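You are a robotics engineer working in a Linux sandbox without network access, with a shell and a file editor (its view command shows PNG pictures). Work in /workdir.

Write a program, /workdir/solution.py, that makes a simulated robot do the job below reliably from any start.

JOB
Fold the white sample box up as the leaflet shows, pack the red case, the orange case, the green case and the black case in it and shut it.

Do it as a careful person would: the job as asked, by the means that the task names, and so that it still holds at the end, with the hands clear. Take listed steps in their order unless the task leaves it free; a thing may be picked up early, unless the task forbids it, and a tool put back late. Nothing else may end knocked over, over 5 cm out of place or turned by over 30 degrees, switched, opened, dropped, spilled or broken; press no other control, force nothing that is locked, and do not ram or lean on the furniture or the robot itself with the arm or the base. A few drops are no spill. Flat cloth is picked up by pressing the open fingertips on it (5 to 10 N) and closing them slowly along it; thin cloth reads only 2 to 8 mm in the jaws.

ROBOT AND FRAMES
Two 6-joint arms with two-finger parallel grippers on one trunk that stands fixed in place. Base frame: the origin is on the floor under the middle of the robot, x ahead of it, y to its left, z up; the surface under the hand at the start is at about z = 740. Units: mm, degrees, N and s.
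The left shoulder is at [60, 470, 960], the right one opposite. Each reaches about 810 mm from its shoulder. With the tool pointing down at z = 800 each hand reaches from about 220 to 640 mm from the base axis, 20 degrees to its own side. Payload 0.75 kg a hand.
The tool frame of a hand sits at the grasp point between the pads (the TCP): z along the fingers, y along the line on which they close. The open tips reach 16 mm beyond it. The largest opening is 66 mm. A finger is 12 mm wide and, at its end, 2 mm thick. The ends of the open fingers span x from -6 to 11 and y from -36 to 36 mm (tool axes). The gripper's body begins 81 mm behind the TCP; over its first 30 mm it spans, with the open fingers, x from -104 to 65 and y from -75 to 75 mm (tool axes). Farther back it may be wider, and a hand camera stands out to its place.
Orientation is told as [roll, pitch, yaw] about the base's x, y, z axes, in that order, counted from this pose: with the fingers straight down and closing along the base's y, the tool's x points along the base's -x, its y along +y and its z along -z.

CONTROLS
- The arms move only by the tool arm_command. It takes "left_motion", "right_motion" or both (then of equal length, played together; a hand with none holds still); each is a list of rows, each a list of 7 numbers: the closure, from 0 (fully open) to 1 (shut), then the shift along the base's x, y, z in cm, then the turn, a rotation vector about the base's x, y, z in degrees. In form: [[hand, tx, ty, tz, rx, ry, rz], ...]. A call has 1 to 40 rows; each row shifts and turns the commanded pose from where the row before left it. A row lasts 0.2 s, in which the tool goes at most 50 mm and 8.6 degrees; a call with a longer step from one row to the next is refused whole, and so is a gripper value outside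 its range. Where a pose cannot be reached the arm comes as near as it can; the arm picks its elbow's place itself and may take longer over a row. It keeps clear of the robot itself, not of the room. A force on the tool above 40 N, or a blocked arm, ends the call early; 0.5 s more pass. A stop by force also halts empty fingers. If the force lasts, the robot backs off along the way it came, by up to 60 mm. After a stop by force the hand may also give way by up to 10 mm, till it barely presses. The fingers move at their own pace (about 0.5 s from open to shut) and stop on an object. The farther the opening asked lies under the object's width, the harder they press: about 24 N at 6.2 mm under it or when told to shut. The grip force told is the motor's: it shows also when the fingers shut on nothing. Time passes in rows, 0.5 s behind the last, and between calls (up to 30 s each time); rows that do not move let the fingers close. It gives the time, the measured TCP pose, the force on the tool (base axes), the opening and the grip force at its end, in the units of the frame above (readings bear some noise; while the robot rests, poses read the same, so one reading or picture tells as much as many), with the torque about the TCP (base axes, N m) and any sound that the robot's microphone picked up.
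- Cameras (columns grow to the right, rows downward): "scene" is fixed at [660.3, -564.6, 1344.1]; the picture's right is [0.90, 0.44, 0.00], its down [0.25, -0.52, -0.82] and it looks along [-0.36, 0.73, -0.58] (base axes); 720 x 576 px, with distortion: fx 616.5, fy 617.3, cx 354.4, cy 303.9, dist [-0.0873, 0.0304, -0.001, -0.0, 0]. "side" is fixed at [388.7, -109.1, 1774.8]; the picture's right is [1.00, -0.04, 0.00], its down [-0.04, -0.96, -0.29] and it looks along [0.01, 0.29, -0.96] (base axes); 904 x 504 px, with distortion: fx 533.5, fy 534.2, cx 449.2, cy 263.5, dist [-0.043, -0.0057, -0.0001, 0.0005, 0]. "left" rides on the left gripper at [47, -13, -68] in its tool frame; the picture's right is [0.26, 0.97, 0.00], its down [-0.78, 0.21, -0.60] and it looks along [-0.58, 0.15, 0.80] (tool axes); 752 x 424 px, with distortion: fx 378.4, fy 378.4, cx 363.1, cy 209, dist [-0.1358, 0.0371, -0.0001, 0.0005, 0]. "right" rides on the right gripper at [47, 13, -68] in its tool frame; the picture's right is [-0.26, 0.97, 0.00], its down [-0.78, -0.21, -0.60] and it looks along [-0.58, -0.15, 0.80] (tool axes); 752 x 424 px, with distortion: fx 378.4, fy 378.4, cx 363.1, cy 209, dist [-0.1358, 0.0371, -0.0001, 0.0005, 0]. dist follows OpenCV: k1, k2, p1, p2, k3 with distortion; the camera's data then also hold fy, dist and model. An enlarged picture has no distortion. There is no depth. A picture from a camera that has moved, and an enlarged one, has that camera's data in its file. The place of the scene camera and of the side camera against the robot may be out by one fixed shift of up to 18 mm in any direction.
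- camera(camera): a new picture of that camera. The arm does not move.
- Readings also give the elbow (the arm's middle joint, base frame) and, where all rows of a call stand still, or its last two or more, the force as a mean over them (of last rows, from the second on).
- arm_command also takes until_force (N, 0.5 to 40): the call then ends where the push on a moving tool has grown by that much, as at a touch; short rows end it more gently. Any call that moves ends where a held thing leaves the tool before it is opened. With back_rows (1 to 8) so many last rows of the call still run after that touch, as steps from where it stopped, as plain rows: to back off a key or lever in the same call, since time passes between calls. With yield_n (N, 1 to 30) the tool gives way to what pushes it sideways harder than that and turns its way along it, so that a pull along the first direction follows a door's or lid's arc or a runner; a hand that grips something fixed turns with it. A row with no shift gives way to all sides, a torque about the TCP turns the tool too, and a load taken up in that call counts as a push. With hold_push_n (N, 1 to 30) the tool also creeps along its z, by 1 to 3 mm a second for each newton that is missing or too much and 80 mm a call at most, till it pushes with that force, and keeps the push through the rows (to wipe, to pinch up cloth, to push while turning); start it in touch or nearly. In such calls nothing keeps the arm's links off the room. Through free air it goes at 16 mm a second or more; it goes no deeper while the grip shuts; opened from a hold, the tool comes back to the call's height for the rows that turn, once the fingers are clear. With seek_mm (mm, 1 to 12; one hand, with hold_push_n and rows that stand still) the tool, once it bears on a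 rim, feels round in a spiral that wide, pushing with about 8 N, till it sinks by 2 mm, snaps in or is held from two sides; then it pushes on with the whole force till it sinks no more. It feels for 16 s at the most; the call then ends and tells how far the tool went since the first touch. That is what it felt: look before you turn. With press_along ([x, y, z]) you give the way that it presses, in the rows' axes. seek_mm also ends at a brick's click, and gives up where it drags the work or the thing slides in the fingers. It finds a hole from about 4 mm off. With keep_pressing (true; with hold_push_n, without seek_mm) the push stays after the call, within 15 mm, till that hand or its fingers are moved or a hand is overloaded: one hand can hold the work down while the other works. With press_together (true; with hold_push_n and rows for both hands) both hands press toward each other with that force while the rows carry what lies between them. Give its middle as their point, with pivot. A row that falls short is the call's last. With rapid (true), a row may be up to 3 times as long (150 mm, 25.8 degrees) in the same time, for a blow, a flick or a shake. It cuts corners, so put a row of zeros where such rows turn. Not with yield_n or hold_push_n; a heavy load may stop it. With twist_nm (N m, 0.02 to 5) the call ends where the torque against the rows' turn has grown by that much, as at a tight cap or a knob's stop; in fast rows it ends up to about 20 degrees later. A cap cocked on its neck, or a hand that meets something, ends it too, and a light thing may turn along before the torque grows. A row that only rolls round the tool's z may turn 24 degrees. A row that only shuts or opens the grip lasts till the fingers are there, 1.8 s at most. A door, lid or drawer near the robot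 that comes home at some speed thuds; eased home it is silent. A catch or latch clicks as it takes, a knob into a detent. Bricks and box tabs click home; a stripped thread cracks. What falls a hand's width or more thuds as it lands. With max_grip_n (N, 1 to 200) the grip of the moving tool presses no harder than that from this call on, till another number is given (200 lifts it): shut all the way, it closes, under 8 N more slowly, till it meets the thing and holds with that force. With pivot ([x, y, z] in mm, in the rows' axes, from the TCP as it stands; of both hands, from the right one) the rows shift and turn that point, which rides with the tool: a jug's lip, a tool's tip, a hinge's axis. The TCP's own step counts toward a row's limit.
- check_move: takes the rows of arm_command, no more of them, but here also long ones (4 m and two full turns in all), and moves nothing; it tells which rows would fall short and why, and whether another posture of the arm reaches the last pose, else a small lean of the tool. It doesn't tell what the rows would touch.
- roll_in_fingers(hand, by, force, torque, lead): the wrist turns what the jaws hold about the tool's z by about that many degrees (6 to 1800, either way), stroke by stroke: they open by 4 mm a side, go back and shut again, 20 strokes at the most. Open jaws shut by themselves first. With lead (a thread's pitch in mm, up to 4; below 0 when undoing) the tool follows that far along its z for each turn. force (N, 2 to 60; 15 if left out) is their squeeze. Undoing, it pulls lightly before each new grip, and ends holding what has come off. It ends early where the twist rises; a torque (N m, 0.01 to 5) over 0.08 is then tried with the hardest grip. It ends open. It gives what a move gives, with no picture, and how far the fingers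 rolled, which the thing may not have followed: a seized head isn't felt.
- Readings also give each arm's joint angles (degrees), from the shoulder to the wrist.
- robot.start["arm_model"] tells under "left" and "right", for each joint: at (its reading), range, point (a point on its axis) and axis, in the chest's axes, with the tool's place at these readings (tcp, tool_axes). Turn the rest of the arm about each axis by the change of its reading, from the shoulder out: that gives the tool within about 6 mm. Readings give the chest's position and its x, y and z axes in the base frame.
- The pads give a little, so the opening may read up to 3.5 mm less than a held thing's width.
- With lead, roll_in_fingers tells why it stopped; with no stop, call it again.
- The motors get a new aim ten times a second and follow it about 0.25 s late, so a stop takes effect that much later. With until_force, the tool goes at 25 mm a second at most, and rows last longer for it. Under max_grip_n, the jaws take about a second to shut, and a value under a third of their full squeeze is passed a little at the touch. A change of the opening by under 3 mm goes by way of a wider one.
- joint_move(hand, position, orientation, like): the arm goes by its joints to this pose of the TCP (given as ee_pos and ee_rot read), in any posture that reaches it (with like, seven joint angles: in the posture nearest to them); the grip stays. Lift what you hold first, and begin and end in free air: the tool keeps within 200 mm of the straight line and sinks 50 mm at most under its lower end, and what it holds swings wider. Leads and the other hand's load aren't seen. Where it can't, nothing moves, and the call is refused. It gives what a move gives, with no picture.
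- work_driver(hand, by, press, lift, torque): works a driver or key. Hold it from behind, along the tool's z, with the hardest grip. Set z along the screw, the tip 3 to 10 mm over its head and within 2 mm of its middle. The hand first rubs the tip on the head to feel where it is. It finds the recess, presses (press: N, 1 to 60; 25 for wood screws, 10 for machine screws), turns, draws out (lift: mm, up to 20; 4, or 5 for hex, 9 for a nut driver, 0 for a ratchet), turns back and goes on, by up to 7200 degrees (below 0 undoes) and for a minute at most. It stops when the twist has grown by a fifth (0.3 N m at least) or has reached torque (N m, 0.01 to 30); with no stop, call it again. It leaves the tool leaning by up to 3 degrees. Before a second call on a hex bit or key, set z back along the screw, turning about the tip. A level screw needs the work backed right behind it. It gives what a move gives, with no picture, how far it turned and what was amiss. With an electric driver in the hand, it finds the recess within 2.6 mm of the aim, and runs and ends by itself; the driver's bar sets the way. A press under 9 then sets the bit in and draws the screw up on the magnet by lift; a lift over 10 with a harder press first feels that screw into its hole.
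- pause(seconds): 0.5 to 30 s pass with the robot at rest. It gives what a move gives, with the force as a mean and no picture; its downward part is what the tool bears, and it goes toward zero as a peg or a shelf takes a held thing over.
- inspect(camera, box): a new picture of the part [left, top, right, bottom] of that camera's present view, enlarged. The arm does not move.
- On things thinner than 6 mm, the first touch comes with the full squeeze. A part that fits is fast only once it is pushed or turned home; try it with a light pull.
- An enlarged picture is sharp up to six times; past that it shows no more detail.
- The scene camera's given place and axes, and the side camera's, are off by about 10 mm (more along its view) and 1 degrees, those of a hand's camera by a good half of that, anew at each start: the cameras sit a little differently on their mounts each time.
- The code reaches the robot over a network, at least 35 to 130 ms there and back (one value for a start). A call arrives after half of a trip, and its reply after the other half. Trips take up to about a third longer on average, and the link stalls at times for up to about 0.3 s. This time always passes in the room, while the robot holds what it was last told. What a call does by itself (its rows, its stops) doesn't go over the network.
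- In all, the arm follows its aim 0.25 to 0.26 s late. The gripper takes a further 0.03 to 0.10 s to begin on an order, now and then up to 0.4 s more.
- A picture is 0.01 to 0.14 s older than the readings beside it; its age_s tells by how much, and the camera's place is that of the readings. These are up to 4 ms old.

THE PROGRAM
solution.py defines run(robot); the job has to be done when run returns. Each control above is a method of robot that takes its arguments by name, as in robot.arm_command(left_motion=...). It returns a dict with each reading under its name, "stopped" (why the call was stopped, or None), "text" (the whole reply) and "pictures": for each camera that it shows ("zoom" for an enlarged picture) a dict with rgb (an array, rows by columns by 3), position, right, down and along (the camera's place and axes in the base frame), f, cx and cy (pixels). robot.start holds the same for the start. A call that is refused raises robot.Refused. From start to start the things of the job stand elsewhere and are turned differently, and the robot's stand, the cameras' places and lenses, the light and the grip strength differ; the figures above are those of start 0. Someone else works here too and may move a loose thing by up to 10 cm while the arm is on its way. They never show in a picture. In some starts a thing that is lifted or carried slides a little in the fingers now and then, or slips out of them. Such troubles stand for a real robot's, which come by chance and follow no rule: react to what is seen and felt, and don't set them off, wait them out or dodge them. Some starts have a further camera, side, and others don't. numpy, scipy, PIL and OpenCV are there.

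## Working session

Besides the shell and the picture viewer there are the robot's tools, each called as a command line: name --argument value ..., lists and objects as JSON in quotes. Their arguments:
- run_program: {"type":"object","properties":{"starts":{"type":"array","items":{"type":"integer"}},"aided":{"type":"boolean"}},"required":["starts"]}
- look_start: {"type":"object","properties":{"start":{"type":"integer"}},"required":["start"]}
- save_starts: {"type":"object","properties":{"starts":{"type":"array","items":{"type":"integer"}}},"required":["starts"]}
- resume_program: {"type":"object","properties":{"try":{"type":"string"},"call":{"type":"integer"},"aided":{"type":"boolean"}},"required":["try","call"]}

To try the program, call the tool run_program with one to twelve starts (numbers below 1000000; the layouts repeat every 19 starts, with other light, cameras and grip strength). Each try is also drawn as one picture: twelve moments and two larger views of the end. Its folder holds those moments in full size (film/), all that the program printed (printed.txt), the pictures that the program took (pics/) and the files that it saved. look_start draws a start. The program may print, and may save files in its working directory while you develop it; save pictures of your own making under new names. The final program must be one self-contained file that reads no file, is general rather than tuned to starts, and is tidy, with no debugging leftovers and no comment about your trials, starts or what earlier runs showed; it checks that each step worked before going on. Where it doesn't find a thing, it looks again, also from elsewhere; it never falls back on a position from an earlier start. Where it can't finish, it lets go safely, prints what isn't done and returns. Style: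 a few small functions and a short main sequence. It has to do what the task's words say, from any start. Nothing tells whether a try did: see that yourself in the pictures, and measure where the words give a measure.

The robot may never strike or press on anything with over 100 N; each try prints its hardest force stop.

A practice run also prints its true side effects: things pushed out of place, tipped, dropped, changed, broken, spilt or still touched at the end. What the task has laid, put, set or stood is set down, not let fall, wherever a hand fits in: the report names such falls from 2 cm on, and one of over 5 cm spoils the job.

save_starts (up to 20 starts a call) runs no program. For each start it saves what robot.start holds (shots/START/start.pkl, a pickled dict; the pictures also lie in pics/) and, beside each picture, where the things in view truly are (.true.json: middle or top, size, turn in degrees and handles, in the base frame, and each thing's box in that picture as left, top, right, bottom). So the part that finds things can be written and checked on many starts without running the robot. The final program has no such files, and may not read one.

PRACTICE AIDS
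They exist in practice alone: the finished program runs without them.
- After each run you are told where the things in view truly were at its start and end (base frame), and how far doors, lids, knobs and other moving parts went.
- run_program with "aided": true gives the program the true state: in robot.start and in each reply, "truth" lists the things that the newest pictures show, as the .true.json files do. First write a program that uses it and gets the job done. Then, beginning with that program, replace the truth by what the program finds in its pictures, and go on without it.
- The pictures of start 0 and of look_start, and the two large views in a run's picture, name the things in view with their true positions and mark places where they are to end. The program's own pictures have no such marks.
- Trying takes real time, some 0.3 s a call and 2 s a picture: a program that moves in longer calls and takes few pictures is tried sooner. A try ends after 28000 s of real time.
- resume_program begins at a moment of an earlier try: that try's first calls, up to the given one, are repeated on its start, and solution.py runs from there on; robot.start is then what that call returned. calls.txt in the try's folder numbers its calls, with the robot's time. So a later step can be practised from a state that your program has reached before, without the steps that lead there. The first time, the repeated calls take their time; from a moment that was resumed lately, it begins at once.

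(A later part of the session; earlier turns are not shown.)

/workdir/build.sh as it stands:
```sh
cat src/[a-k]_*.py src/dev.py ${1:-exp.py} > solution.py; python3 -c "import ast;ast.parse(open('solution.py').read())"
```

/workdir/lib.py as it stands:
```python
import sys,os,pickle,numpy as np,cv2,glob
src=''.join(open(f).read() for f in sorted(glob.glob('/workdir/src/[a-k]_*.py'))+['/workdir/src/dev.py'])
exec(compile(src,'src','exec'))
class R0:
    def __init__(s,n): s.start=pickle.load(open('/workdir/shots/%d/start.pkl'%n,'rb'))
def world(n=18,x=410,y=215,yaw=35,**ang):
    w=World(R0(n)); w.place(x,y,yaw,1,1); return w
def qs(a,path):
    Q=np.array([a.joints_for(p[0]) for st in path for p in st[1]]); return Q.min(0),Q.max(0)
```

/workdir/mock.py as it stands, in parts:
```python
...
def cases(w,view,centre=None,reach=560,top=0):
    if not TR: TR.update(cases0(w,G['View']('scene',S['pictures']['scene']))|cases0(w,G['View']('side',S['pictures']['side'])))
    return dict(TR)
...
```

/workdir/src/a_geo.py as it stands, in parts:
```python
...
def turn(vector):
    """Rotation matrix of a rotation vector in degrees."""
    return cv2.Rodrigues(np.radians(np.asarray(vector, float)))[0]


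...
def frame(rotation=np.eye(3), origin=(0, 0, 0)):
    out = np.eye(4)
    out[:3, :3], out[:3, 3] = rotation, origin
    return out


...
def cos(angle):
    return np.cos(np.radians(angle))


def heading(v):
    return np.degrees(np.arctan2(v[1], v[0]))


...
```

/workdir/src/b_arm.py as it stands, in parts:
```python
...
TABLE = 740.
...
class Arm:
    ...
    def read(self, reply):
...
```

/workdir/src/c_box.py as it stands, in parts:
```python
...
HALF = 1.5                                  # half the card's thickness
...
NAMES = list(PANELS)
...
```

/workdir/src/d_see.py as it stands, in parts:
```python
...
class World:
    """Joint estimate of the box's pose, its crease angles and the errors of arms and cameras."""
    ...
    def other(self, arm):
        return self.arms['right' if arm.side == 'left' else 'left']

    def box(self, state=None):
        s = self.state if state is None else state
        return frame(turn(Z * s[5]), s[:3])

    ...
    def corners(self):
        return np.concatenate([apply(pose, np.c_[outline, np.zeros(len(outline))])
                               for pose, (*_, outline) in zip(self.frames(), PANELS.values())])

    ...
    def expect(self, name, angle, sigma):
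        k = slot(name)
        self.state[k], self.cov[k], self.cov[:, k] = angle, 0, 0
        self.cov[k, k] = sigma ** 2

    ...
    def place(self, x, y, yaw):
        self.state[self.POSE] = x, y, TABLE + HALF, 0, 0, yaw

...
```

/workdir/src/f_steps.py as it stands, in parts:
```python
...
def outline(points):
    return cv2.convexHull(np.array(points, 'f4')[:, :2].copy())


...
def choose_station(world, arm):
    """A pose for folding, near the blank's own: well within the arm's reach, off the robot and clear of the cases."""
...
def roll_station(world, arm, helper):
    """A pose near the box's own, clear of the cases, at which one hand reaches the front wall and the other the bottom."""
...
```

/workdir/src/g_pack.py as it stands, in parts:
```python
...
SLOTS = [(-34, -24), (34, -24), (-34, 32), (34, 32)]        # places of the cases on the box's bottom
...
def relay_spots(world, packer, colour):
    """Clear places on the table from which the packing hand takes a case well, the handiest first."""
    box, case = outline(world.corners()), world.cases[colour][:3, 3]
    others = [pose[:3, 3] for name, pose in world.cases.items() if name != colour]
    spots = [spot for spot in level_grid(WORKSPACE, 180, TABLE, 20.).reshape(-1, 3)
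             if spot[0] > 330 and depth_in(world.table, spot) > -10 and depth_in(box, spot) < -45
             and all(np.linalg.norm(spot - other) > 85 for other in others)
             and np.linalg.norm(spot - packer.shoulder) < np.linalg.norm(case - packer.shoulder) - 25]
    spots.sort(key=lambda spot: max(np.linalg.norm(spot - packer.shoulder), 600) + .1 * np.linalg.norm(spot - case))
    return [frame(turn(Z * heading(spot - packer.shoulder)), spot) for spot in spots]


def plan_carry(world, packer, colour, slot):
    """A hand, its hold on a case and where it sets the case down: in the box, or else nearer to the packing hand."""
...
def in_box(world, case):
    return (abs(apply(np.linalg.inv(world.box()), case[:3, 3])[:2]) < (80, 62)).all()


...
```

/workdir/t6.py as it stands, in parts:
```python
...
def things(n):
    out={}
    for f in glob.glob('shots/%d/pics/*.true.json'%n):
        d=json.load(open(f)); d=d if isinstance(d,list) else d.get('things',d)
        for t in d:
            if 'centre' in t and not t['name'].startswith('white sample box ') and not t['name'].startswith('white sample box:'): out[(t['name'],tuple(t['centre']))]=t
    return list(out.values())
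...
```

```bash
cd /workdir; cat > t8.py <<'E'
from t6 import *
n=int(sys.argv[1])
w=World(R0(n)); th=things(n); b=[t for t in th if t['name']=='white sample box'][0]; w.place(*b['centre'][:2],b['yaw'])
w.cases={i:frame(turn(Z*t['yaw']),np.r_[t['centre'][:2],TABLE]) for i,t in enumerate(th) if t['name']=='case'}
w.table=outline([*w.corners(),*(c[:3,3] for c in w.cases.values())])
L=w.arms['left']; s1=choose_station(w,L); w.place(*s1[:2,3],b['yaw'])
for k in NAMES[1:]: w.expect(k,80 if 'side' in k else 66 if 'ear' in k else 40*(k=='rim'),1)
arm=w.arms['right' if cos(w.state[5])>0 else 'left']; s2=roll_station(w,arm,w.other(arm)); w.place(*s2[:2,3],heading(s2[:,0]))
for k in ('side+','side-','front ear+','front ear-','front','rim','inner'): w.expect(k,90,1)
out=[]
for c in list(w.cases):
    for _ in range(6):
        if in_box(w,w.cases[c]): break
        slots=[w.box()@frame(origin=(*s,HALF)) for s in SLOTS]; sl=max(slots,key=lambda s:min(50,*(np.linalg.norm((s-k)[:2,3]) for k in w.cases.values())))
        try: a,h,t=plan_carry(w,L,c,sl)
        except Failed as e: out.append('FAIL %s spots %d'%(w.cases[c][:2,3],len(relay_spots(w,L,c)))); break
        out.append('%s%s t%.0f>%s'%(a.side[0],w.cases[c][:2,3].round().astype(int),np.degrees(np.arccos(-h[2,2])),'box' if in_box(w,t) else t[:2,3].astype(int))); w.cases[c]=t
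print(n,'; '.join(out))
E
for n in 15 17 1 6 13 14 0 5; do python3 t8.py $n; done
```

```text
15 r[ 240 -319] t0>[450 -40]; l[450 -40] t20>box; r[ 373 -274] t0>[450 -40]; l[450 -40] t20>box; r[ 469 -395] t0>[450 -40]; l[450 -40] t20>box; r[ 359 -401] t0>[450 -40]; l[450 -40] t20>box
17 FAIL [ 587. -205.] spots 114; FAIL [ 447. -242.] spots 109; FAIL [ 331. -237.] spots 84; FAIL [ 534. -321.] spots 103
1 r[ 350 -318] t0>[350   0]; l[350   0] t0>box; r[ 487 -347] t0>[350   0]; l[350   0] t0>box; r[ 564 -251] t0>[350   0]; l[350   0] t0>box; r[ 295 -386] t0>[350   0]; l[350   0] t0>box
6 r[ 427 -227] t0>[350   0]; l[350   0] t0>box; r[ 335 -212] t0>[350   0]; l[350   0] t0>box; r[ 512 -283] t0>[350   0]; l[350   0] t0>box; r[ 295 -300] t0>[350   0]; l[350   0] t0>box
13 r[ 297 -229] t0>[350   0]; l[350   0] t0>box; r[ 434 -370] t0>[350   0]; l[350   0] t0>box; r[ 514 -237] t5>[390  20]; l[390  20] t0>box; r[ 422 -259] t0>[350   0]; l[350   0] t0>box
14 r[ 312 -294] t0>[350 -20]; l[350 -20] t0>box; r[ 517 -259] t0>[350 -20]; l[350 -20] t0>box; r[ 389 -299] t0>[350 -20]; l[350 -20] t0>box; r[ 302 -213] t0>[350 -20]; l[350 -20] t0>box
0 l[430 -50] t20>box; l[616  78] t35>[550 180]; l[550 180] t0>box; r[ 488 -157] t5>[430   0]; l[430   0] t5>box; l[350  34] t0>box
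5 l[464  71] t0>box; l[562  18] t35>[470 100]; l[470 100] t0>box; r[ 601 -193] t30>[450  80]; l[450  80] t0>box; l[363  31] t0>box
```

```bash
cd /workdir; python3 - <<'E'
p='src/g_pack.py'; s=open(p).read()
s=s.replace("""    spots.sort(key=lambda spot: max(np.linalg.norm(spot - packer.shoulder), 600) + .1 * np.linalg.norm(spot - case))
""","""    carrier = min(world.arms.values(), key=lambda arm: np.linalg.norm(case - arm.shoulder))
    spots.sort(key=lambda spot: np.linalg.norm([max(np.linalg.norm(spot - arm.shoulder) - 600, 0) for arm in (packer, carrier)]) +
               .1 * np.linalg.norm(spot - case))
""")
open(p,'w').write(s)
E
for n in 15 17 1 14 0 5 3 10 11 18 8; do python3 t8.py $n; done; sh build.sh; for n in 17 15; do G='ERR|FAIL|END' python3 mock.py $n & done; wait
```

```text
15 r[ 240 -319] t0>[430 -60]; l[430 -60] t20>box; r[ 373 -274] t0>[430 -60]; l[430 -60] t20>box; r[ 469 -395] t0>[430 -60]; l[430 -60] t20>box; r[ 359 -401] t0>[430 -60]; l[430 -60] t20>box
17 r[ 587 -205] t10>[490 -40]; r[490 -40] t25>[510  20]; l[510  20] t20>box; r[ 447 -242] t0>[ 430 -120]; l[ 430 -120] t40>[490 -20]; l[490 -20] t25>box; r[ 331 -237] t0>[ 350 -160]; l[ 350 -160] t40>[490 -20]; l[490 -20] t25>box; r[ 534 -321] t0>[ 350 -160]; l[ 350 -160] t40>[490 -20]; l[490 -20] t25>box
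1 r[ 350 -318] t0>[350   0]; l[350   0] t0>box; r[ 487 -347] t0>[350   0]; l[350   0] t0>box; r[ 564 -251] t0>[350   0]; l[350   0] t0>box; r[ 295 -386] t0>[350   0]; l[350   0] t0>box
14 r[ 312 -294] t0>[350 -20]; l[350 -20] t0>box; r[ 517 -259] t0>[350 -20]; l[350 -20] t0>box; r[ 389 -299] t0>[350 -20]; l[350 -20] t0>box; r[ 302 -213] t0>[350 -20]; l[350 -20] t0>box
0 l[430 -50] t20>box; l[616  78] t35>[550 180]; l[550 180] t0>box; r[ 488 -157] t5>[430   0]; l[430   0] t5>box; l[350  34] t0>box
5 l[464  71] t0>box; l[562  18] t35>[470 100]; l[470 100] t0>box; r[ 601 -193] t10>[430 -40]; l[430 -40] t15>box; l[363  31] t0>box
3 r[511 -56] t10>[350  40]; l[350  40] t0>box; l[595 125] t20>box; l[413 -26] t10>box; r[ 576 -194] t0>[350   0]; l[350   0] t0>box
10 l[480 -24] t20>box; r[525 -98] t5>[370  20]; l[370  20] t0>box; r[ 630 -169] t20>[370  20]; l[370  20] t0>box; l[606  70] t30>[510 140]; l[510 140] t0>box
11 r[564 -50] t25>[350   0]; l[350   0] t0>box; r[ 557 -186] t0>[350   0]; l[350   0] t0>box; l[450 -39] t20>box; r[ 503 -129] t0>[350   0]; l[350   0] t0>box
18 l[617  96] t40>[510 140]; l[510 140] t0>box; r[542 -77] t15>[370  20]; l[370  20] t0>box; r[ 657 -128] t50>[370  20]; l[370  20] t0>box; l[413 -58] t20>box
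8 l[456 -56] t30>[470   0]; l[470   0] t15>box; r[ 557 -127] t5>[450 -40]; l[450 -40] t20>box; l[374  17] t0>box; l[523  92] t5>box
[576 938s] END
[573 922s] END
```

run_program --starts '[10,15,1,12,21,36,23,25,56,51,57,65]' --aided true

```text
start 10: the program ran to its end; ended at 534 s after 305 calls; force stops 1, the hardest at 47 N; side effects: sample box is still touched; picture: runs/064_start10/film.png
truly, at the start (base frame, mm): white sample box middle [362.0, 224.0, 741.0], turned 41.0 degrees; case middle [480.0, -24.0, 748.0], turned -53.0 degrees; white sample box inside top [361.0, 225.0, 743.0], turned 41.0 degrees; case middle [525.0, -98.0, 748.0], turned -70.0 degrees; case middle [630.0, -169.0, 748.0], turned 17.0 degrees; case middle [606.0, 70.0, 748.0], turned 88.0 degrees; white sample box right side middle [444.0, 295.0, 741.0], turned to 0.0 degrees (shut 90.0, open 0.0); white sample box right front ear middle [505.0, 225.0, 741.0], turned to -0.0 degrees (shut 90.0, open 0.0); white sample box right back ear middle [385.0, 363.0, 741.0], turned to 0.0 degrees (shut 90.0, open 0.0); white sample box front wall middle [422.0, 155.0, 741.0], turned to -0.0 degrees (shut 90.0, open 0.0); white sample box wall top middle [438.0, 137.0, 741.0], turned to -0.0 degrees (shut 90.0, open 0.0); box leaflet middle [622.0, 428.0, 873.0], turned -49.0 degrees; white sample box back wall middle [303.0, 293.0, 741.0], turned to -0.0 degrees (shut 90.0, open 0.0); white sample box inner wall middle [454.0, 118.0, 741.0], turned to 0.0 degrees (shut 90.0, open 0.0); white sample box right lid wing middle [319.0, 424.0, 741.0], turned to 0.0 degrees (shut 90.0, open 0.0); white sample box left side middle [281.0, 153.0, 741.0], turned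 to 0.0 degrees (shut 90.0, open 0.0)
truly, at the end (base frame, mm): white sample box middle [376.0, 182.0, 741.0], turned 31.0 degrees; case middle [480.0, -24.0, 748.0], turned -53.0 degrees; white sample box inside top [375.0, 184.0, 743.0], turned 31.0 degrees; case middle [525.0, -98.0, 748.0], turned -70.0 degrees; case middle [630.0, -169.0, 748.0], turned 17.0 degrees; case middle [606.0, 70.0, 748.0], turned 88.0 degrees; white sample box back wall middle [329.0, 260.0, 742.0], turned to 0.3 degrees (shut 90.0, open 0.0); white sample box right back ear middle [395.0, 283.0, 766.0], turned to 64.1 degrees (shut 90.0, open 0.0); white sample box right side middle [453.0, 228.0, 763.0], turned to 81.0 degrees (shut 90.0, open 0.0); white sample box left back ear middle [278.0, 213.0, 766.0], turned to 65.0 degrees (shut 90.0, open 0.0); white sample box left front ear middle [357.0, 71.0, 766.0], turned to 41.8 degrees (shut 90.0, open 0.0); white sample box left side middle [298.0, 136.0, 763.0], turned to 80.0 degrees (shut 90.0, open 0.0); white sample box right front ear middle [471.0, 150.0, 767.0], turned to 65.4 degrees (shut 90.0, open 0.0); white sample box front wall middle [422.0, 104.0, 742.0], turned to 0.5 degrees (shut 90.0, open 0.0); white sample box lid middle [285.0, 334.0, 742.0], turned to -0.3 degrees (shut 90.0, open 0.0); white sample box wall top middle [435.0, 83.0, 743.0], turned to 27.2 degrees (shut 90.0, open 0.0)
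truly, parts that move: white sample box right side turns from 90 (shut) to 0 (open) degrees: 0 at the start, 0 to 138.4 on the way, 81 at the end; white sample box right front ear turns from 90 (shut) to 0 (open) degrees: -0 at the start, -8.2 to 128.3 on the way, 65.4 at the end; white sample box right back ear turns from 90 (shut) to 0 (open) degrees: 0 at the start, -8.2 to 126.2 on the way, 64.1 at the end; white sample box front wall turns from 90 (shut) to 0 (open) degrees: -0 at the start, -3 to 0.9 on the way, 0.5 at the end; white sample box wall top turns from 90 (shut) to 0 (open) degrees: -0 at the start, -0 to 75.4 on the way, 27.2 at the end; white sample box back wall turns from 90 (shut) to 0 (open) degrees: -0 at the start, -0.2 to 0.4 on the way, 0.3 at the end; white sample box inner wall turns from 90 (shut) to 0 (open) degrees: 0 at the start, -3.6 to 14.7 on the way, 0.3 at the end; white sample box right lid wing turns from 90 (shut) to 0 (open) degrees: 0 at the start, 0 to 0.2 on the way, 0.2 at the end

start 15: the program ran to its end; ended at 689 s after 490 calls; force stops 3, the hardest at 46 N; side effects: none; picture: runs/064_start15/film.png
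truly, at the start (base frame, mm): white sample box middle [459.0, 81.0, 741.0], turned 148.0 degrees; case middle [240.0, -319.0, 748.0], turned 108.0 degrees; white sample box inside top [459.0, 80.0, 743.0], turned 148.0 degrees; case middle [373.0, -274.0, 748.0], turned -25.0 degrees; case middle [469.0, -395.0, 748.0], turned -134.0 degrees; case middle [359.0, -401.0, 748.0], turned 115.0 degrees; white sample box right lid wing middle [281.0, -17.0, 741.0], turned to 0.0 degrees (shut 90.0, open 0.0); white sample box right back ear middle [320.0, 63.0, 741.0], turned to 0.0 degrees (shut 90.0, open 0.0); white sample box lid middle [365.0, -68.0, 741.0], turned to 0.0 degrees (shut 90.0, open 0.0); white sample box back wall middle [411.0, 5.0, 741.0], turned to -0.0 degrees (shut 90.0, open 0.0); white sample box lid flap middle [322.0, -136.0, 741.0], turned to 0.0 degrees (shut 90.0, open 0.0); white sample box right side middle [368.0, 139.0, 741.0], turned to 0.0 degrees (shut 90.0, open 0.0); white sample box left lid wing middle [446.0, -122.0, 741.0], turned to 0.0 degrees (shut 90.0, open 0.0); white sample box left back ear middle [502.0, -53.0, 741.0], turned to 0.0 degrees (shut 90.0, open 0.0); white sample box right front ear middle [418.0, 217.0, 741.0], turned to -0.0 degrees (shut 90.0, open 0.0); white sample box left side middle [551.0, 23.0, 741.0], turned to 0.0 degrees (shut 90.0, open 0.0)
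truly, at the end (base frame, mm): white sample box middle [344.0, 219.0, 741.0], turned 161.0 degrees; case middle [240.0, -319.0, 748.0], turned 108.0 degrees; white sample box inside top [343.0, 217.0, 743.0], turned 161.0 degrees; case middle [373.0, -274.0, 748.0], turned -25.0 degrees; case middle [469.0, -395.0, 748.0], turned -134.0 degrees; case middle [359.0, -401.0, 748.0], turned 115.0 degrees; white sample box inner wall middle [369.0, 291.0, 793.0], turned to 38.6 degrees (shut 90.0, open 0.0); white sample box wall top middle [375.0, 309.0, 778.0], turned to 56.6 degrees (shut 90.0, open 0.0); white sample box front wall middle [371.0, 297.0, 758.0], turned to 51.1 degrees (shut 90.0, open 0.0); white sample box left front ear middle [425.0, 264.0, 766.0], turned to 81.7 degrees (shut 90.0, open 0.0); white sample box right front ear middle [307.0, 305.0, 766.0], turned to 81.3 degrees (shut 90.0, open 0.0); white sample box left side middle [428.0, 190.0, 763.0], turned to 83.2 degrees (shut 90.0, open 0.0); white sample box right back ear middle [256.0, 170.0, 766.0], turned to 66.8 degrees (shut 90.0, open 0.0); white sample box right side middle [259.0, 248.0, 763.0], turned to 82.6 degrees (shut 90.0, open 0.0); white sample box left back ear middle [383.0, 122.0, 765.0], turned to 57.2 degrees (shut 90.0, open 0.0); white sample box back wall middle [314.0, 133.0, 742.0], turned to 0.2 degrees (shut 90.0, open 0.0)
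truly, parts that move: white sample box right lid wing turns from 90 (shut) to 0 (open) degrees: 0 at the start, 0 to 0.2 on the way, 0.2 at the end; white sample box right back ear turns from 90 (shut) to 0 (open) degrees: 0 at the start, -11.6 to 131.6 on the way, 66.8 at the end; white sample box lid turns from 90 (shut) to 0 (open) degrees: 0 at the start, -0.4 to 0.3 on the way, -0.1 at the end; white sample box back wall turns from 90 (shut) to 0 (open) degrees: -0 at the start, -0.7 to 1.1 on the way, 0.2 at the end; white sample box lid flap turns from 90 (shut) to 0 (open) degrees: 0 at the start, 0 to 0.1 on the way, 0.1 at the end; white sample box right side turns from 90 (shut) to 0 (open) degrees: 0 at the start, 0 to 139.9 on the way, 82.6 at the end; white sample box left lid wing turns from 90 (shut) to 0 (open) degrees: 0 at the start, 0 to 0.2 on the way, 0.2 at the end; white sample box left back ear turns from 90 (shut) to 0 (open) degrees: 0 at the start, -15.2 to 111.6 on the way, 57.2 at the end

start 1: the program ran to its end; ended at 337 s after 207 calls; force stops 3, the hardest at 40 N; side effects: none; picture: runs/064_start1/film.png
truly, at the start (base frame, mm): white sample box middle [389.0, 82.0, 741.0], turned -12.0 degrees; case middle [350.0, -318.0, 748.0], turned -83.0 degrees; white sample box inside top [390.0, 84.0, 743.0], turned -12.0 degrees; case middle [487.0, -347.0, 748.0], turned 65.0 degrees; case middle [564.0, -251.0, 748.0], turned 138.0 degrees; case middle [295.0, -386.0, 748.0], turned 80.0 degrees; white sample box front wall middle [371.0, -6.0, 741.0], turned to -0.0 degrees (shut 90.0, open 0.0); white sample box wall top middle [366.0, -31.0, 741.0], turned to -0.0 degrees (shut 90.0, open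 0.0); white sample box inner wall middle [361.0, -55.0, 741.0], turned to 0.0 degrees (shut 90.0, open 0.0); white sample box left front ear middle [265.0, 13.0, 741.0], turned to -0.0 degrees (shut 90.0, open 0.0); white sample box right front ear middle [476.0, -30.0, 741.0], turned to -0.0 degrees (shut 90.0, open 0.0); white sample box left side middle [283.0, 104.0, 741.0], turned to 0.0 degrees (shut 90.0, open 0.0); white sample box right side middle [495.0, 60.0, 741.0], turned to 0.0 degrees (shut 90.0, open 0.0); white sample box back wall middle [408.0, 171.0, 741.0], turned to -0.0 degrees (shut 90.0, open 0.0); white sample box left back ear middle [302.0, 193.0, 741.0], turned to 0.0 degrees (shut 90.0, open 0.0); white sample box right back ear middle [513.0, 149.0, 741.0], turned to 0.0 degrees (shut 90.0, open 0.0)
truly, at the end (base frame, mm): white sample box middle [381.0, 216.0, 741.0], turned -12.0 degrees; case middle [350.0, -318.0, 748.0], turned -83.0 degrees; white sample box inside top [381.0, 218.0, 743.0], turned -12.0 degrees; case middle [487.0, -347.0, 748.0], turned 65.0 degrees; case middle [564.0, -251.0, 748.0], turned 138.0 degrees; case middle [295.0, -386.0, 748.0], turned 80.0 degrees; white sample box left side middle [275.0, 239.0, 742.0], turned to 0.1 degrees (shut 90.0, open 0.0); white sample box left front ear middle [256.0, 148.0, 742.0], turned to 0.4 degrees (shut 90.0, open 0.0); white sample box left back ear middle [295.0, 327.0, 742.0], turned to 0.7 degrees (shut 90.0, open 0.0); white sample box front wall middle [362.0, 127.0, 742.0], turned to 0.1 degrees (shut 90.0, open 0.0); white sample box back wall middle [400.0, 305.0, 742.0], turned to 0.0 degrees (shut 90.0, open 0.0); white sample box wall top middle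 [357.0, 103.0, 742.0], turned to -0.0 degrees (shut 90.0, open 0.0); white sample box inner wall middle [352.0, 79.0, 742.0], turned to -0.0 degrees (shut 90.0, open 0.0); white sample box right side middle [469.0, 197.0, 763.0], turned to 81.7 degrees (shut 90.0, open 0.0); white sample box left lid wing middle [323.0, 411.0, 742.0], turned to 0.2 degrees (shut 90.0, open 0.0); white sample box right front ear middle [449.0, 106.0, 763.0], turned to -0.2 degrees (shut 90.0, open 0.0)
truly, parts that move: white sample box front wall turns from 90 (shut) to 0 (open) degrees: -0 at the start, -0 to 1 on the way, 0.1 at the end; white sample box wall top turns from 90 (shut) to 0 (open) degrees: -0 at the start, -0 to -0 on the way, -0 at the end; white sample box inner wall turns from 90 (shut) to 0 (open) degrees: 0 at the start, 0 to 0 on the way, -0 at the end; white sample box left front ear turns from 90 (shut) to 0 (open) degrees: -0 at the start, -0 to 0.5 on the way, 0.4 at the end; white sample box right front ear turns from 90 (shut) to 0 (open) degrees: -0 at the start, -10.8 to 0.2 on the way, -0.2 at the end; white sample box left side turns from 90 (shut) to 0 (open) degrees: 0 at the start, 0 to 1.6 on the way, 0.1 at the end; white sample box right side turns from 90 (shut) to 0 (open) degrees: 0 at the start, 0 to 142.5 on the way, 81.7 at the end; white sample box back wall turns from 90 (shut) to 0 (open) degrees: -0 at the start, -0.4 to 0.2 on the way, 0 at the end

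start 12: the program ran to its end; ended at 511 s after 256 calls; force stops 2, the hardest at 40 N; side effects: none; picture: runs/064_start12/film.png
truly, at the start (base frame, mm): white sample box middle [378.0, 245.0, 741.0], turned 84.0 degrees; case middle [392.0, -9.0, 748.0], turned 8.0 degrees; white sample box inside top [376.0, 245.0, 743.0], turned 84.0 degrees; case middle [545.0, 17.0, 748.0], turned 128.0 degrees; case middle [559.0, 123.0, 748.0], turned -60.0 degrees; case middle [450.0, 69.0, 748.0], turned -19.0 degrees; white sample box left side middle [366.0, 137.0, 741.0], turned to 0.0 degrees (shut 90.0, open 0.0); white sample box left front ear middle [458.0, 127.0, 741.0], turned to -0.0 degrees (shut 90.0, open 0.0); white sample box right side middle [390.0, 352.0, 741.0], turned to 0.0 degrees (shut 90.0, open 0.0); white sample box left back ear middle [276.0, 148.0, 741.0], turned to 0.0 degrees (shut 90.0, open 0.0); white sample box right front ear middle [482.0, 342.0, 741.0], turned to -0.0 degrees (shut 90.0, open 0.0); white sample box right back ear middle [300.0, 362.0, 741.0], turned to 0.0 degrees (shut 90.0, open 0.0); white sample box front wall middle [468.0, 235.0, 741.0], turned to -0.0 degrees (shut 90.0, open 0.0); white sample box back wall middle [287.0, 255.0, 741.0], turned to -0.0 degrees (shut 90.0, open 0.0); white sample box wall top middle [492.0, 232.0, 741.0], turned to -0.0 degrees (shut 90.0, open 0.0); box leaflet middle [527.0, 552.0, 873.0], turned -40.0 degrees
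truly, at the end (base frame, mm): white sample box middle [340.0, 190.0, 742.0], turned 29.0 degrees; case middle [392.0, -9.0, 748.0], turned 8.0 degrees; white sample box inside top [339.0, 192.0, 743.0], turned 29.0 degrees; case middle [545.0, 17.0, 748.0], turned 128.0 degrees; case middle [562.0, 119.0, 748.0], turned -60.0 degrees; case middle [445.0, 49.0, 748.0], turned 6.0 degrees; white sample box left front ear middle [321.0, 91.0, 766.0], turned to 64.5 degrees (shut 90.0, open 0.0); white sample box left side middle [263.0, 147.0, 763.0], turned to 83.3 degrees (shut 90.0, open 0.0); white sample box front wall middle [385.0, 111.0, 742.0], turned to 1.1 degrees (shut 90.0, open 0.0); white sample box inner wall middle [407.0, 71.0, 756.0], turned to -0.4 degrees (shut 90.0, open 0.0); white sample box wall top middle [396.0, 90.0, 744.0], turned to 28.1 degrees (shut 90.0, open 0.0); white sample box left back ear middle [242.0, 226.0, 765.0], turned to 56.1 degrees (shut 90.0, open 0.0); white sample box right front ear middle [437.0, 153.0, 766.0], turned to 58.9 degrees (shut 90.0, open 0.0); white sample box right lid wing middle [339.0, 394.0, 742.0], turned to 0.1 degrees (shut 90.0, open 0.0); white sample box back wall middle [296.0, 269.0, 742.0], turned to -0.1 degrees (shut 90.0, open 0.0); white sample box right side middle [418.0, 234.0, 763.0], turned to 82.1 degrees (shut 90.0, open 0.0)
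truly, parts that move: white sample box left side turns from 90 (shut) to 0 (open) degrees: 0 at the start, 0 to 146.2 on the way, 83.3 at the end; white sample box left front ear turns from 90 (shut) to 0 (open) degrees: -0 at the start, -24.7 to 125.9 on the way, 64.5 at the end; white sample box right side turns from 90 (shut) to 0 (open) degrees: 0 at the start, -0.2 to 137.7 on the way, 82.1 at the end; white sample box left back ear turns from 90 (shut) to 0 (open) degrees: 0 at the start, -24.7 to 111.7 on the way, 56.1 at the end; white sample box right front ear turns from 90 (shut) to 0 (open) degrees: -0 at the start, -6.9 to 116.7 on the way, 58.9 at the end; white sample box right back ear turns from 90 (shut) to 0 (open) degrees: 0 at the start, -6.9 to 130 on the way, 65.9 at the end; white sample box front wall turns from 90 (shut) to 0 (open) degrees: -0 at the start, -1.3 to 1.1 on the way, 1.1 at the end; white sample box back wall turns from 90 (shut) to 0 (open) degrees: -0 at the start, -0.6 to 0.3 on the way, -0.1 at the end

start 21: the program ran to its end; ended at 801 s after 552 calls; force stops 2, the hardest at 40 N; side effects: none; picture: runs/064_start21/film.png
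truly, at the start (base frame, mm): white sample box middle [395.0, 187.0, 741.0], turned 58.0 degrees; case middle [609.0, 96.0, 748.0], turned -73.0 degrees; white sample box inside top [394.0, 188.0, 743.0], turned 58.0 degrees; case middle [322.0, 13.0, 748.0], turned -127.0 degrees; case middle [440.0, -96.0, 748.0], turned -160.0 degrees; case middle [579.0, -37.0, 748.0], turned 42.0 degrees; white sample box right side middle [452.0, 279.0, 741.0], turned to 0.0 degrees (shut 90.0, open 0.0); white sample box right back ear middle [375.0, 326.0, 741.0], turned to 0.0 degrees (shut 90.0, open 0.0); white sample box left front ear middle [418.0, 46.0, 741.0], turned to -0.0 degrees (shut 90.0, open 0.0); white sample box back wall middle [318.0, 234.0, 741.0], turned to -0.0 degrees (shut 90.0, open 0.0); white sample box right lid wing middle [294.0, 364.0, 741.0], turned to 0.0 degrees (shut 90.0, open 0.0); white sample box right front ear middle [531.0, 231.0, 741.0], turned to -0.0 degrees (shut 90.0, open 0.0); white sample box left side middle [339.0, 95.0, 741.0], turned to 0.0 degrees (shut 90.0, open 0.0); box leaflet middle [441.0, 577.0, 873.0], turned -51.0 degrees; white sample box lid middle [245.0, 279.0, 741.0], turned to 0.0 degrees (shut 90.0, open 0.0); white sample box front wall middle [473.0, 140.0, 741.0], turned to -0.0 degrees (shut 90.0, open 0.0)
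truly, at the end (base frame, mm): white sample box middle [351.0, 173.0, 742.0], turned 28.0 degrees; case middle [609.0, 96.0, 748.0], turned -73.0 degrees; white sample box inside top [350.0, 174.0, 743.0], turned 28.0 degrees; case middle [305.0, 0.0, 748.0], turned -137.0 degrees; case middle [440.0, -96.0, 748.0], turned -160.0 degrees; case middle [579.0, -37.0, 748.0], turned 42.0 degrees; white sample box left front ear middle [324.0, 62.0, 767.0], turned to 42.3 degrees (shut 90.0, open 0.0); white sample box left side middle [269.0, 130.0, 762.0], turned to 74.7 degrees (shut 90.0, open 0.0); white sample box inner wall middle [414.0, 52.0, 756.0], turned to -1.4 degrees (shut 90.0, open 0.0); white sample box front wall middle [393.0, 92.0, 742.0], turned to 0.2 degrees (shut 90.0, open 0.0); white sample box wall top middle [404.0, 71.0, 743.0], turned to 31.1 degrees (shut 90.0, open 0.0); white sample box left back ear middle [249.0, 210.0, 767.0], turned to 52.8 degrees (shut 90.0, open 0.0); white sample box right front ear middle [446.0, 134.0, 766.0], turned to 61.2 degrees (shut 90.0, open 0.0); box leaflet middle [441.0, 577.0, 873.0], turned -51.0 degrees; white sample box right lid wing middle [355.0, 377.0, 742.0], turned to 0.2 degrees (shut 90.0, open 0.0); white sample box right side middle [431.0, 214.0, 763.0], turned to 80.9 degrees (shut 90.0, open 0.0)
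truly, parts that move: white sample box right side turns from 90 (shut) to 0 (open) degrees: 0 at the start, -0.2 to 138.2 on the way, 80.9 at the end; white sample box right back ear turns from 90 (shut) to 0 (open) degrees: 0 at the start, -8.2 to 131.4 on the way, 66.9 at the end; white sample box left front ear turns from 90 (shut) to 0 (open) degrees: -0 at the start, -6.3 to 123.8 on the way, 42.3 at the end; white sample box back wall turns from 90 (shut) to 0 (open) degrees: -0 at the start, -0.3 to 0.4 on the way, -0 at the end; white sample box right lid wing turns from 90 (shut) to 0 (open) degrees: 0 at the start, 0 to 0.3 on the way, 0.2 at the end; white sample box right front ear turns from 90 (shut) to 0 (open) degrees: -0 at the start, -8.1 to 118.1 on the way, 61.2 at the end; white sample box left side turns from 90 (shut) to 0 (open) degrees: 0 at the start, 0 to 137.9 on the way, 74.7 at the end; white sample box lid turns from 90 (shut) to 0 (open) degrees: 0 at the start, -0.2 to 0.1 on the way, -0.1 at the end

start 36: the program ran to its end; ended at 1044 s after 697 calls; force stops 1, the hardest at 50 N; side effects: none; picture: runs/064_start36/film.png
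truly, at the start (base frame, mm): white sample box middle [448.0, 89.0, 741.0], turned 171.0 degrees; case middle [587.0, -205.0, 748.0], turned 12.0 degrees; white sample box inside top [448.0, 87.0, 743.0], turned 171.0 degrees; case middle [448.0, -242.0, 748.0], turned -74.0 degrees; case middle [331.0, -237.0, 748.0], turned 124.0 degrees; case middle [534.0, -321.0, 748.0], turned 36.0 degrees; white sample box right back ear middle [328.0, 17.0, 741.0], turned to 0.0 degrees (shut 90.0, open 0.0); white sample box right side middle [342.0, 106.0, 741.0], turned to 0.0 degrees (shut 90.0, open 0.0); white sample box right lid wing middle [323.0, -72.0, 741.0], turned to 0.0 degrees (shut 90.0, open 0.0); white sample box lid flap middle [408.0, -165.0, 741.0], turned to 0.0 degrees (shut 90.0, open 0.0); white sample box back wall middle [434.0, -1.0, 741.0], turned to -0.0 degrees (shut 90.0, open 0.0); white sample box lid middle [420.0, -85.0, 741.0], turned to 0.0 degrees (shut 90.0, open 0.0); white sample box right front ear middle [356.0, 198.0, 741.0], turned to -0.0 degrees (shut 90.0, open 0.0); white sample box left lid wing middle [517.0, -103.0, 741.0], turned to 0.0 degrees (shut 90.0, open 0.0); white sample box front wall middle [463.0, 179.0, 741.0], turned to -0.0 degrees (shut 90.0, open 0.0); white sample box wall top middle [467.0, 203.0, 741.0], turned to -0.0 degrees (shut 90.0, open 0.0)
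truly, at the end (base frame, mm): white sample box middle [293.0, 184.0, 742.0], turned 158.0 degrees; case middle [587.0, -205.0, 748.0], turned 12.0 degrees; white sample box inside top [292.0, 182.0, 743.0], turned 158.0 degrees; case middle [448.0, -242.0, 748.0], turned -74.0 degrees; case middle [331.0, -237.0, 748.0], turned 124.0 degrees; case middle [534.0, -321.0, 748.0], turned 36.0 degrees; white sample box right front ear middle [261.0, 279.0, 767.0], turned to 66.3 degrees (shut 90.0, open 0.0); white sample box right side middle [209.0, 218.0, 763.0], turned to 80.9 degrees (shut 90.0, open 0.0); white sample box right back ear middle [199.0, 137.0, 766.0], turned to 59.2 degrees (shut 90.0, open 0.0); white sample box inner wall middle [344.0, 310.0, 755.0], turned to 0.8 degrees (shut 90.0, open 0.0); white sample box front wall middle [327.0, 268.0, 742.0], turned to 0.0 degrees (shut 90.0, open 0.0); white sample box wall top middle [336.0, 291.0, 743.0], turned to 29.1 degrees (shut 90.0, open 0.0); white sample box left front ear middle [390.0, 229.0, 771.0], turned to 60.7 degrees (shut 90.0, open 0.0); white sample box left side middle [381.0, 148.0, 761.0], turned to 66.4 degrees (shut 90.0, open 0.0); white sample box back wall middle [259.0, 100.0, 742.0], turned to -0.1 degrees (shut 90.0, open 0.0); white sample box left back ear middle [334.0, 82.0, 769.0], turned to 56.3 degrees (shut 90.0, open 0.0)
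truly, parts that move: white sample box right back ear turns from 90 (shut) to 0 (open) degrees: 0 at the start, -7.5 to 117.8 on the way, 59.2 at the end; white sample box right side turns from 90 (shut) to 0 (open) degrees: 0 at the start, 0 to 138.2 on the way, 80.9 at the end; white sample box right lid wing turns from 90 (shut) to 0 (open) degrees: 0 at the start, 0 to 0.2 on the way, 0.2 at the end; white sample box lid flap turns from 90 (shut) to 0 (open) degrees: 0 at the start, 0 to 0 on the way, 0 at the end; white sample box back wall turns from 90 (shut) to 0 (open) degrees: -0 at the start, -0.5 to 0.4 on the way, -0.1 at the end; white sample box lid turns from 90 (shut) to 0 (open) degrees: 0 at the start, -0.3 to 0.3 on the way, 0.1 at the end; white sample box right front ear turns from 90 (shut) to 0 (open) degrees: -0 at the start, -7.5 to 129.8 on the way, 66.3 at the end; white sample box left lid wing turns from 90 (shut) to 0 (open) degrees: 0 at the start, 0 to 0.4 on the way, 0.4 at the end

start 23: the program ran to its end; ended at 599 s after 347 calls; force stops 0; side effects: none; picture: runs/064_start23/film.png
truly, at the start (base frame, mm): white sample box middle [361.0, 115.0, 741.0], turned 35.0 degrees; case middle [580.0, -141.0, 748.0], turned 160.0 degrees; white sample box inside top [360.0, 117.0, 743.0], turned 35.0 degrees; case middle [544.0, -23.0, 748.0], turned 53.0 degrees; case middle [506.0, -97.0, 748.0], turned 97.0 degrees; case middle [625.0, 75.0, 748.0], turned 104.0 degrees; white sample box left front ear middle [325.0, -22.0, 741.0], turned to -0.0 degrees (shut 90.0, open 0.0); white sample box inner wall middle [441.0, 0.0, 741.0], turned to 0.0 degrees (shut 90.0, open 0.0); white sample box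 wall top middle [427.0, 20.0, 741.0], turned to -0.0 degrees (shut 90.0, open 0.0); white sample box back wall middle [309.0, 190.0, 741.0], turned to -0.0 degrees (shut 90.0, open 0.0); white sample box front wall middle [413.0, 41.0, 741.0], turned to -0.0 degrees (shut 90.0, open 0.0); white sample box lid middle [261.0, 260.0, 741.0], turned to 0.0 degrees (shut 90.0, open 0.0); white sample box left back ear middle [221.0, 128.0, 741.0], turned to 0.0 degrees (shut 90.0, open 0.0); white sample box right back ear middle [398.0, 251.0, 741.0], turned to 0.0 degrees (shut 90.0, open 0.0); white sample box left side middle [272.0, 54.0, 741.0], turned to 0.0 degrees (shut 90.0, open 0.0); white sample box left lid wing middle [178.0, 207.0, 741.0], turned to 0.0 degrees (shut 90.0, open 0.0)
truly, at the end (base frame, mm): white sample box middle [362.0, 191.0, 741.0], turned 29.0 degrees; case middle [580.0, -141.0, 748.0], turned 160.0 degrees; white sample box inside top [362.0, 192.0, 743.0], turned 29.0 degrees; case middle [544.0, -23.0, 748.0], turned 53.0 degrees; case middle [506.0, -97.0, 748.0], turned 97.0 degrees; case middle [625.0, 75.0, 748.0], turned 104.0 degrees; white sample box right lid wing middle [362.0, 395.0, 742.0], turned to 0.1 degrees (shut 90.0, open 0.0); white sample box lid flap middle [238.0, 416.0, 742.0], turned to 0.0 degrees (shut 90.0, open 0.0); white sample box lid middle [277.0, 345.0, 742.0], turned to -0.2 degrees (shut 90.0, open 0.0); white sample box right back ear middle [384.0, 290.0, 765.0], turned to 62.6 degrees (shut 90.0, open 0.0); white sample box back wall middle [319.0, 270.0, 742.0], turned to 0.2 degrees (shut 90.0, open 0.0); white sample box left back ear middle [265.0, 224.0, 767.0], turned to 63.9 degrees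 (shut 90.0, open 0.0); white sample box left lid wing middle [190.0, 300.0, 742.0], turned to 0.2 degrees (shut 90.0, open 0.0); white sample box right side middle [440.0, 233.0, 763.0], turned to 85.3 degrees (shut 90.0, open 0.0); box leaflet middle [603.0, 421.0, 873.0], turned -43.0 degrees; white sample box left side middle [283.0, 147.0, 763.0], turned to 79.3 degrees (shut 90.0, open 0.0)
truly, parts that move: white sample box left front ear turns from 90 (shut) to 0 (open) degrees: -0 at the start, -6.6 to 130.4 on the way, 66.3 at the end; white sample box inner wall turns from 90 (shut) to 0 (open) degrees: 0 at the start, -1.2 to 14.9 on the way, 0.1 at the end; white sample box wall top turns from 90 (shut) to 0 (open) degrees: -0 at the start, -0 to 61.3 on the way, 30.2 at the end; white sample box back wall turns from 90 (shut) to 0 (open) degrees: -0 at the start, -0.3 to 0.2 on the way, 0.2 at the end; white sample box front wall turns from 90 (shut) to 0 (open) degrees: -0 at the start, -0.2 to 0.9 on the way, 0.6 at the end; white sample box lid turns from 90 (shut) to 0 (open) degrees: 0 at the start, -0.2 to 0.1 on the way, -0.2 at the end; white sample box left back ear turns from 90 (shut) to 0 (open) degrees: 0 at the start, -6.5 to 125.3 on the way, 63.9 at the end; white sample box right back ear turns from 90 (shut) to 0 (open) degrees: 0 at the start, -21 to 123.8 on the way, 62.6 at the end

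start 25: the program ran to its end; ended at 860 s after 517 calls; force stops 2, the hardest at 52 N; side effects: none; picture: runs/064_start25/film.png
truly, at the start (base frame, mm): white sample box middle [390.0, 14.0, 741.0], turned -5.0 degrees; case middle [427.0, -227.0, 748.0], turned -140.0 degrees; white sample box inside top [390.0, 16.0, 743.0], turned -5.0 degrees; case middle [335.0, -212.0, 748.0], turned 93.0 degrees; case middle [512.0, -283.0, 748.0], turned 143.0 degrees; case middle [295.0, -300.0, 748.0], turned 108.0 degrees; white sample box left side middle [282.0, 24.0, 741.0], turned to 0.0 degrees (shut 90.0, open 0.0); white sample box front wall middle [382.0, -76.0, 741.0], turned to -0.0 degrees (shut 90.0, open 0.0); white sample box back wall middle [398.0, 104.0, 741.0], turned to -0.0 degrees (shut 90.0, open 0.0); white sample box left front ear middle [274.0, -69.0, 741.0], turned to -0.0 degrees (shut 90.0, open 0.0); white sample box wall top middle [380.0, -101.0, 741.0], turned to -0.0 degrees (shut 90.0, open 0.0); white sample box left back ear middle [291.0, 113.0, 741.0], turned to 0.0 degrees (shut 90.0, open 0.0); white sample box inner wall middle [377.0, -126.0, 741.0], turned to 0.0 degrees (shut 90.0, open 0.0); white sample box right side middle [498.0, 4.0, 741.0], turned to 0.0 degrees (shut 90.0, open 0.0); white sample box right front ear middle [489.0, -88.0, 741.0], turned to -0.0 degrees (shut 90.0, open 0.0); white sample box right back ear middle [506.0, 94.0, 741.0], turned to 0.0 degrees (shut 90.0, open 0.0)
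truly, at the end (base frame, mm): white sample box middle [374.0, 149.0, 741.0], turned -4.0 degrees; case middle [427.0, -227.0, 748.0], turned -140.0 degrees; white sample box inside top [374.0, 151.0, 743.0], turned -4.0 degrees; case middle [335.0, -212.0, 748.0], turned 93.0 degrees; case middle [512.0, -283.0, 748.0], turned 143.0 degrees; case middle [295.0, -300.0, 748.0], turned 108.0 degrees; white sample box inner wall middle [366.0, 34.0, 795.0], turned to 1.1 degrees (shut 90.0, open 0.0); white sample box left front ear middle [295.0, 78.0, 772.0], turned to 66.1 degrees (shut 90.0, open 0.0); white sample box wall top middle [367.0, 50.0, 776.0], turned to 1.4 degrees (shut 90.0, open 0.0); white sample box front wall middle [368.0, 66.0, 758.0], turned to 48.4 degrees (shut 90.0, open 0.0); white sample box left side middle [278.0, 156.0, 761.0], turned to 63.8 degrees (shut 90.0, open 0.0); white sample box right front ear middle [431.0, 76.0, 766.0], turned to 81.4 degrees (shut 90.0, open 0.0); white sample box left back ear middle [302.0, 233.0, 770.0], turned to 56.8 degrees (shut 90.0, open 0.0); white sample box right side middle [462.0, 143.0, 763.0], turned to 83.8 degrees (shut 90.0, open 0.0); white sample box left lid wing middle [288.0, 334.0, 742.0], turned to 0.2 degrees (shut 90.0, open 0.0); white sample box lid flap middle [391.0, 406.0, 741.0], turned to 0.0 degrees (shut 90.0, open 0.0)
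truly, parts that move: white sample box left side turns from 90 (shut) to 0 (open) degrees: 0 at the start, 0 to 133.7 on the way, 63.8 at the end; white sample box front wall turns from 90 (shut) to 0 (open) degrees: -0 at the start, -0.4 to 96.5 on the way, 48.4 at the end; white sample box back wall turns from 90 (shut) to 0 (open) degrees: -0 at the start, -0.4 to 0.5 on the way, 0 at the end; white sample box left front ear turns from 90 (shut) to 0 (open) degrees: -0 at the start, -1.3 to 119.8 on the way, 66.1 at the end; white sample box wall top turns from 90 (shut) to 0 (open) degrees: -0 at the start, -27.1 to 44.5 on the way, 1.4 at the end; white sample box left back ear turns from 90 (shut) to 0 (open) degrees: 0 at the start, -1.3 to 113.5 on the way, 56.8 at the end; white sample box inner wall turns from 90 (shut) to 0 (open) degrees: 0 at the start, -8.7 to 14.1 on the way, 1.1 at the end; white sample box right side turns from 90 (shut) to 0 (open) degrees: 0 at the start, 0 to 143.5 on the way, 83.8 at the end

start 56: the program ran to its end; ended at 681 s after 411 calls; force stops 1, the hardest at 40 N; side effects: none; picture: runs/064_start56/film.png
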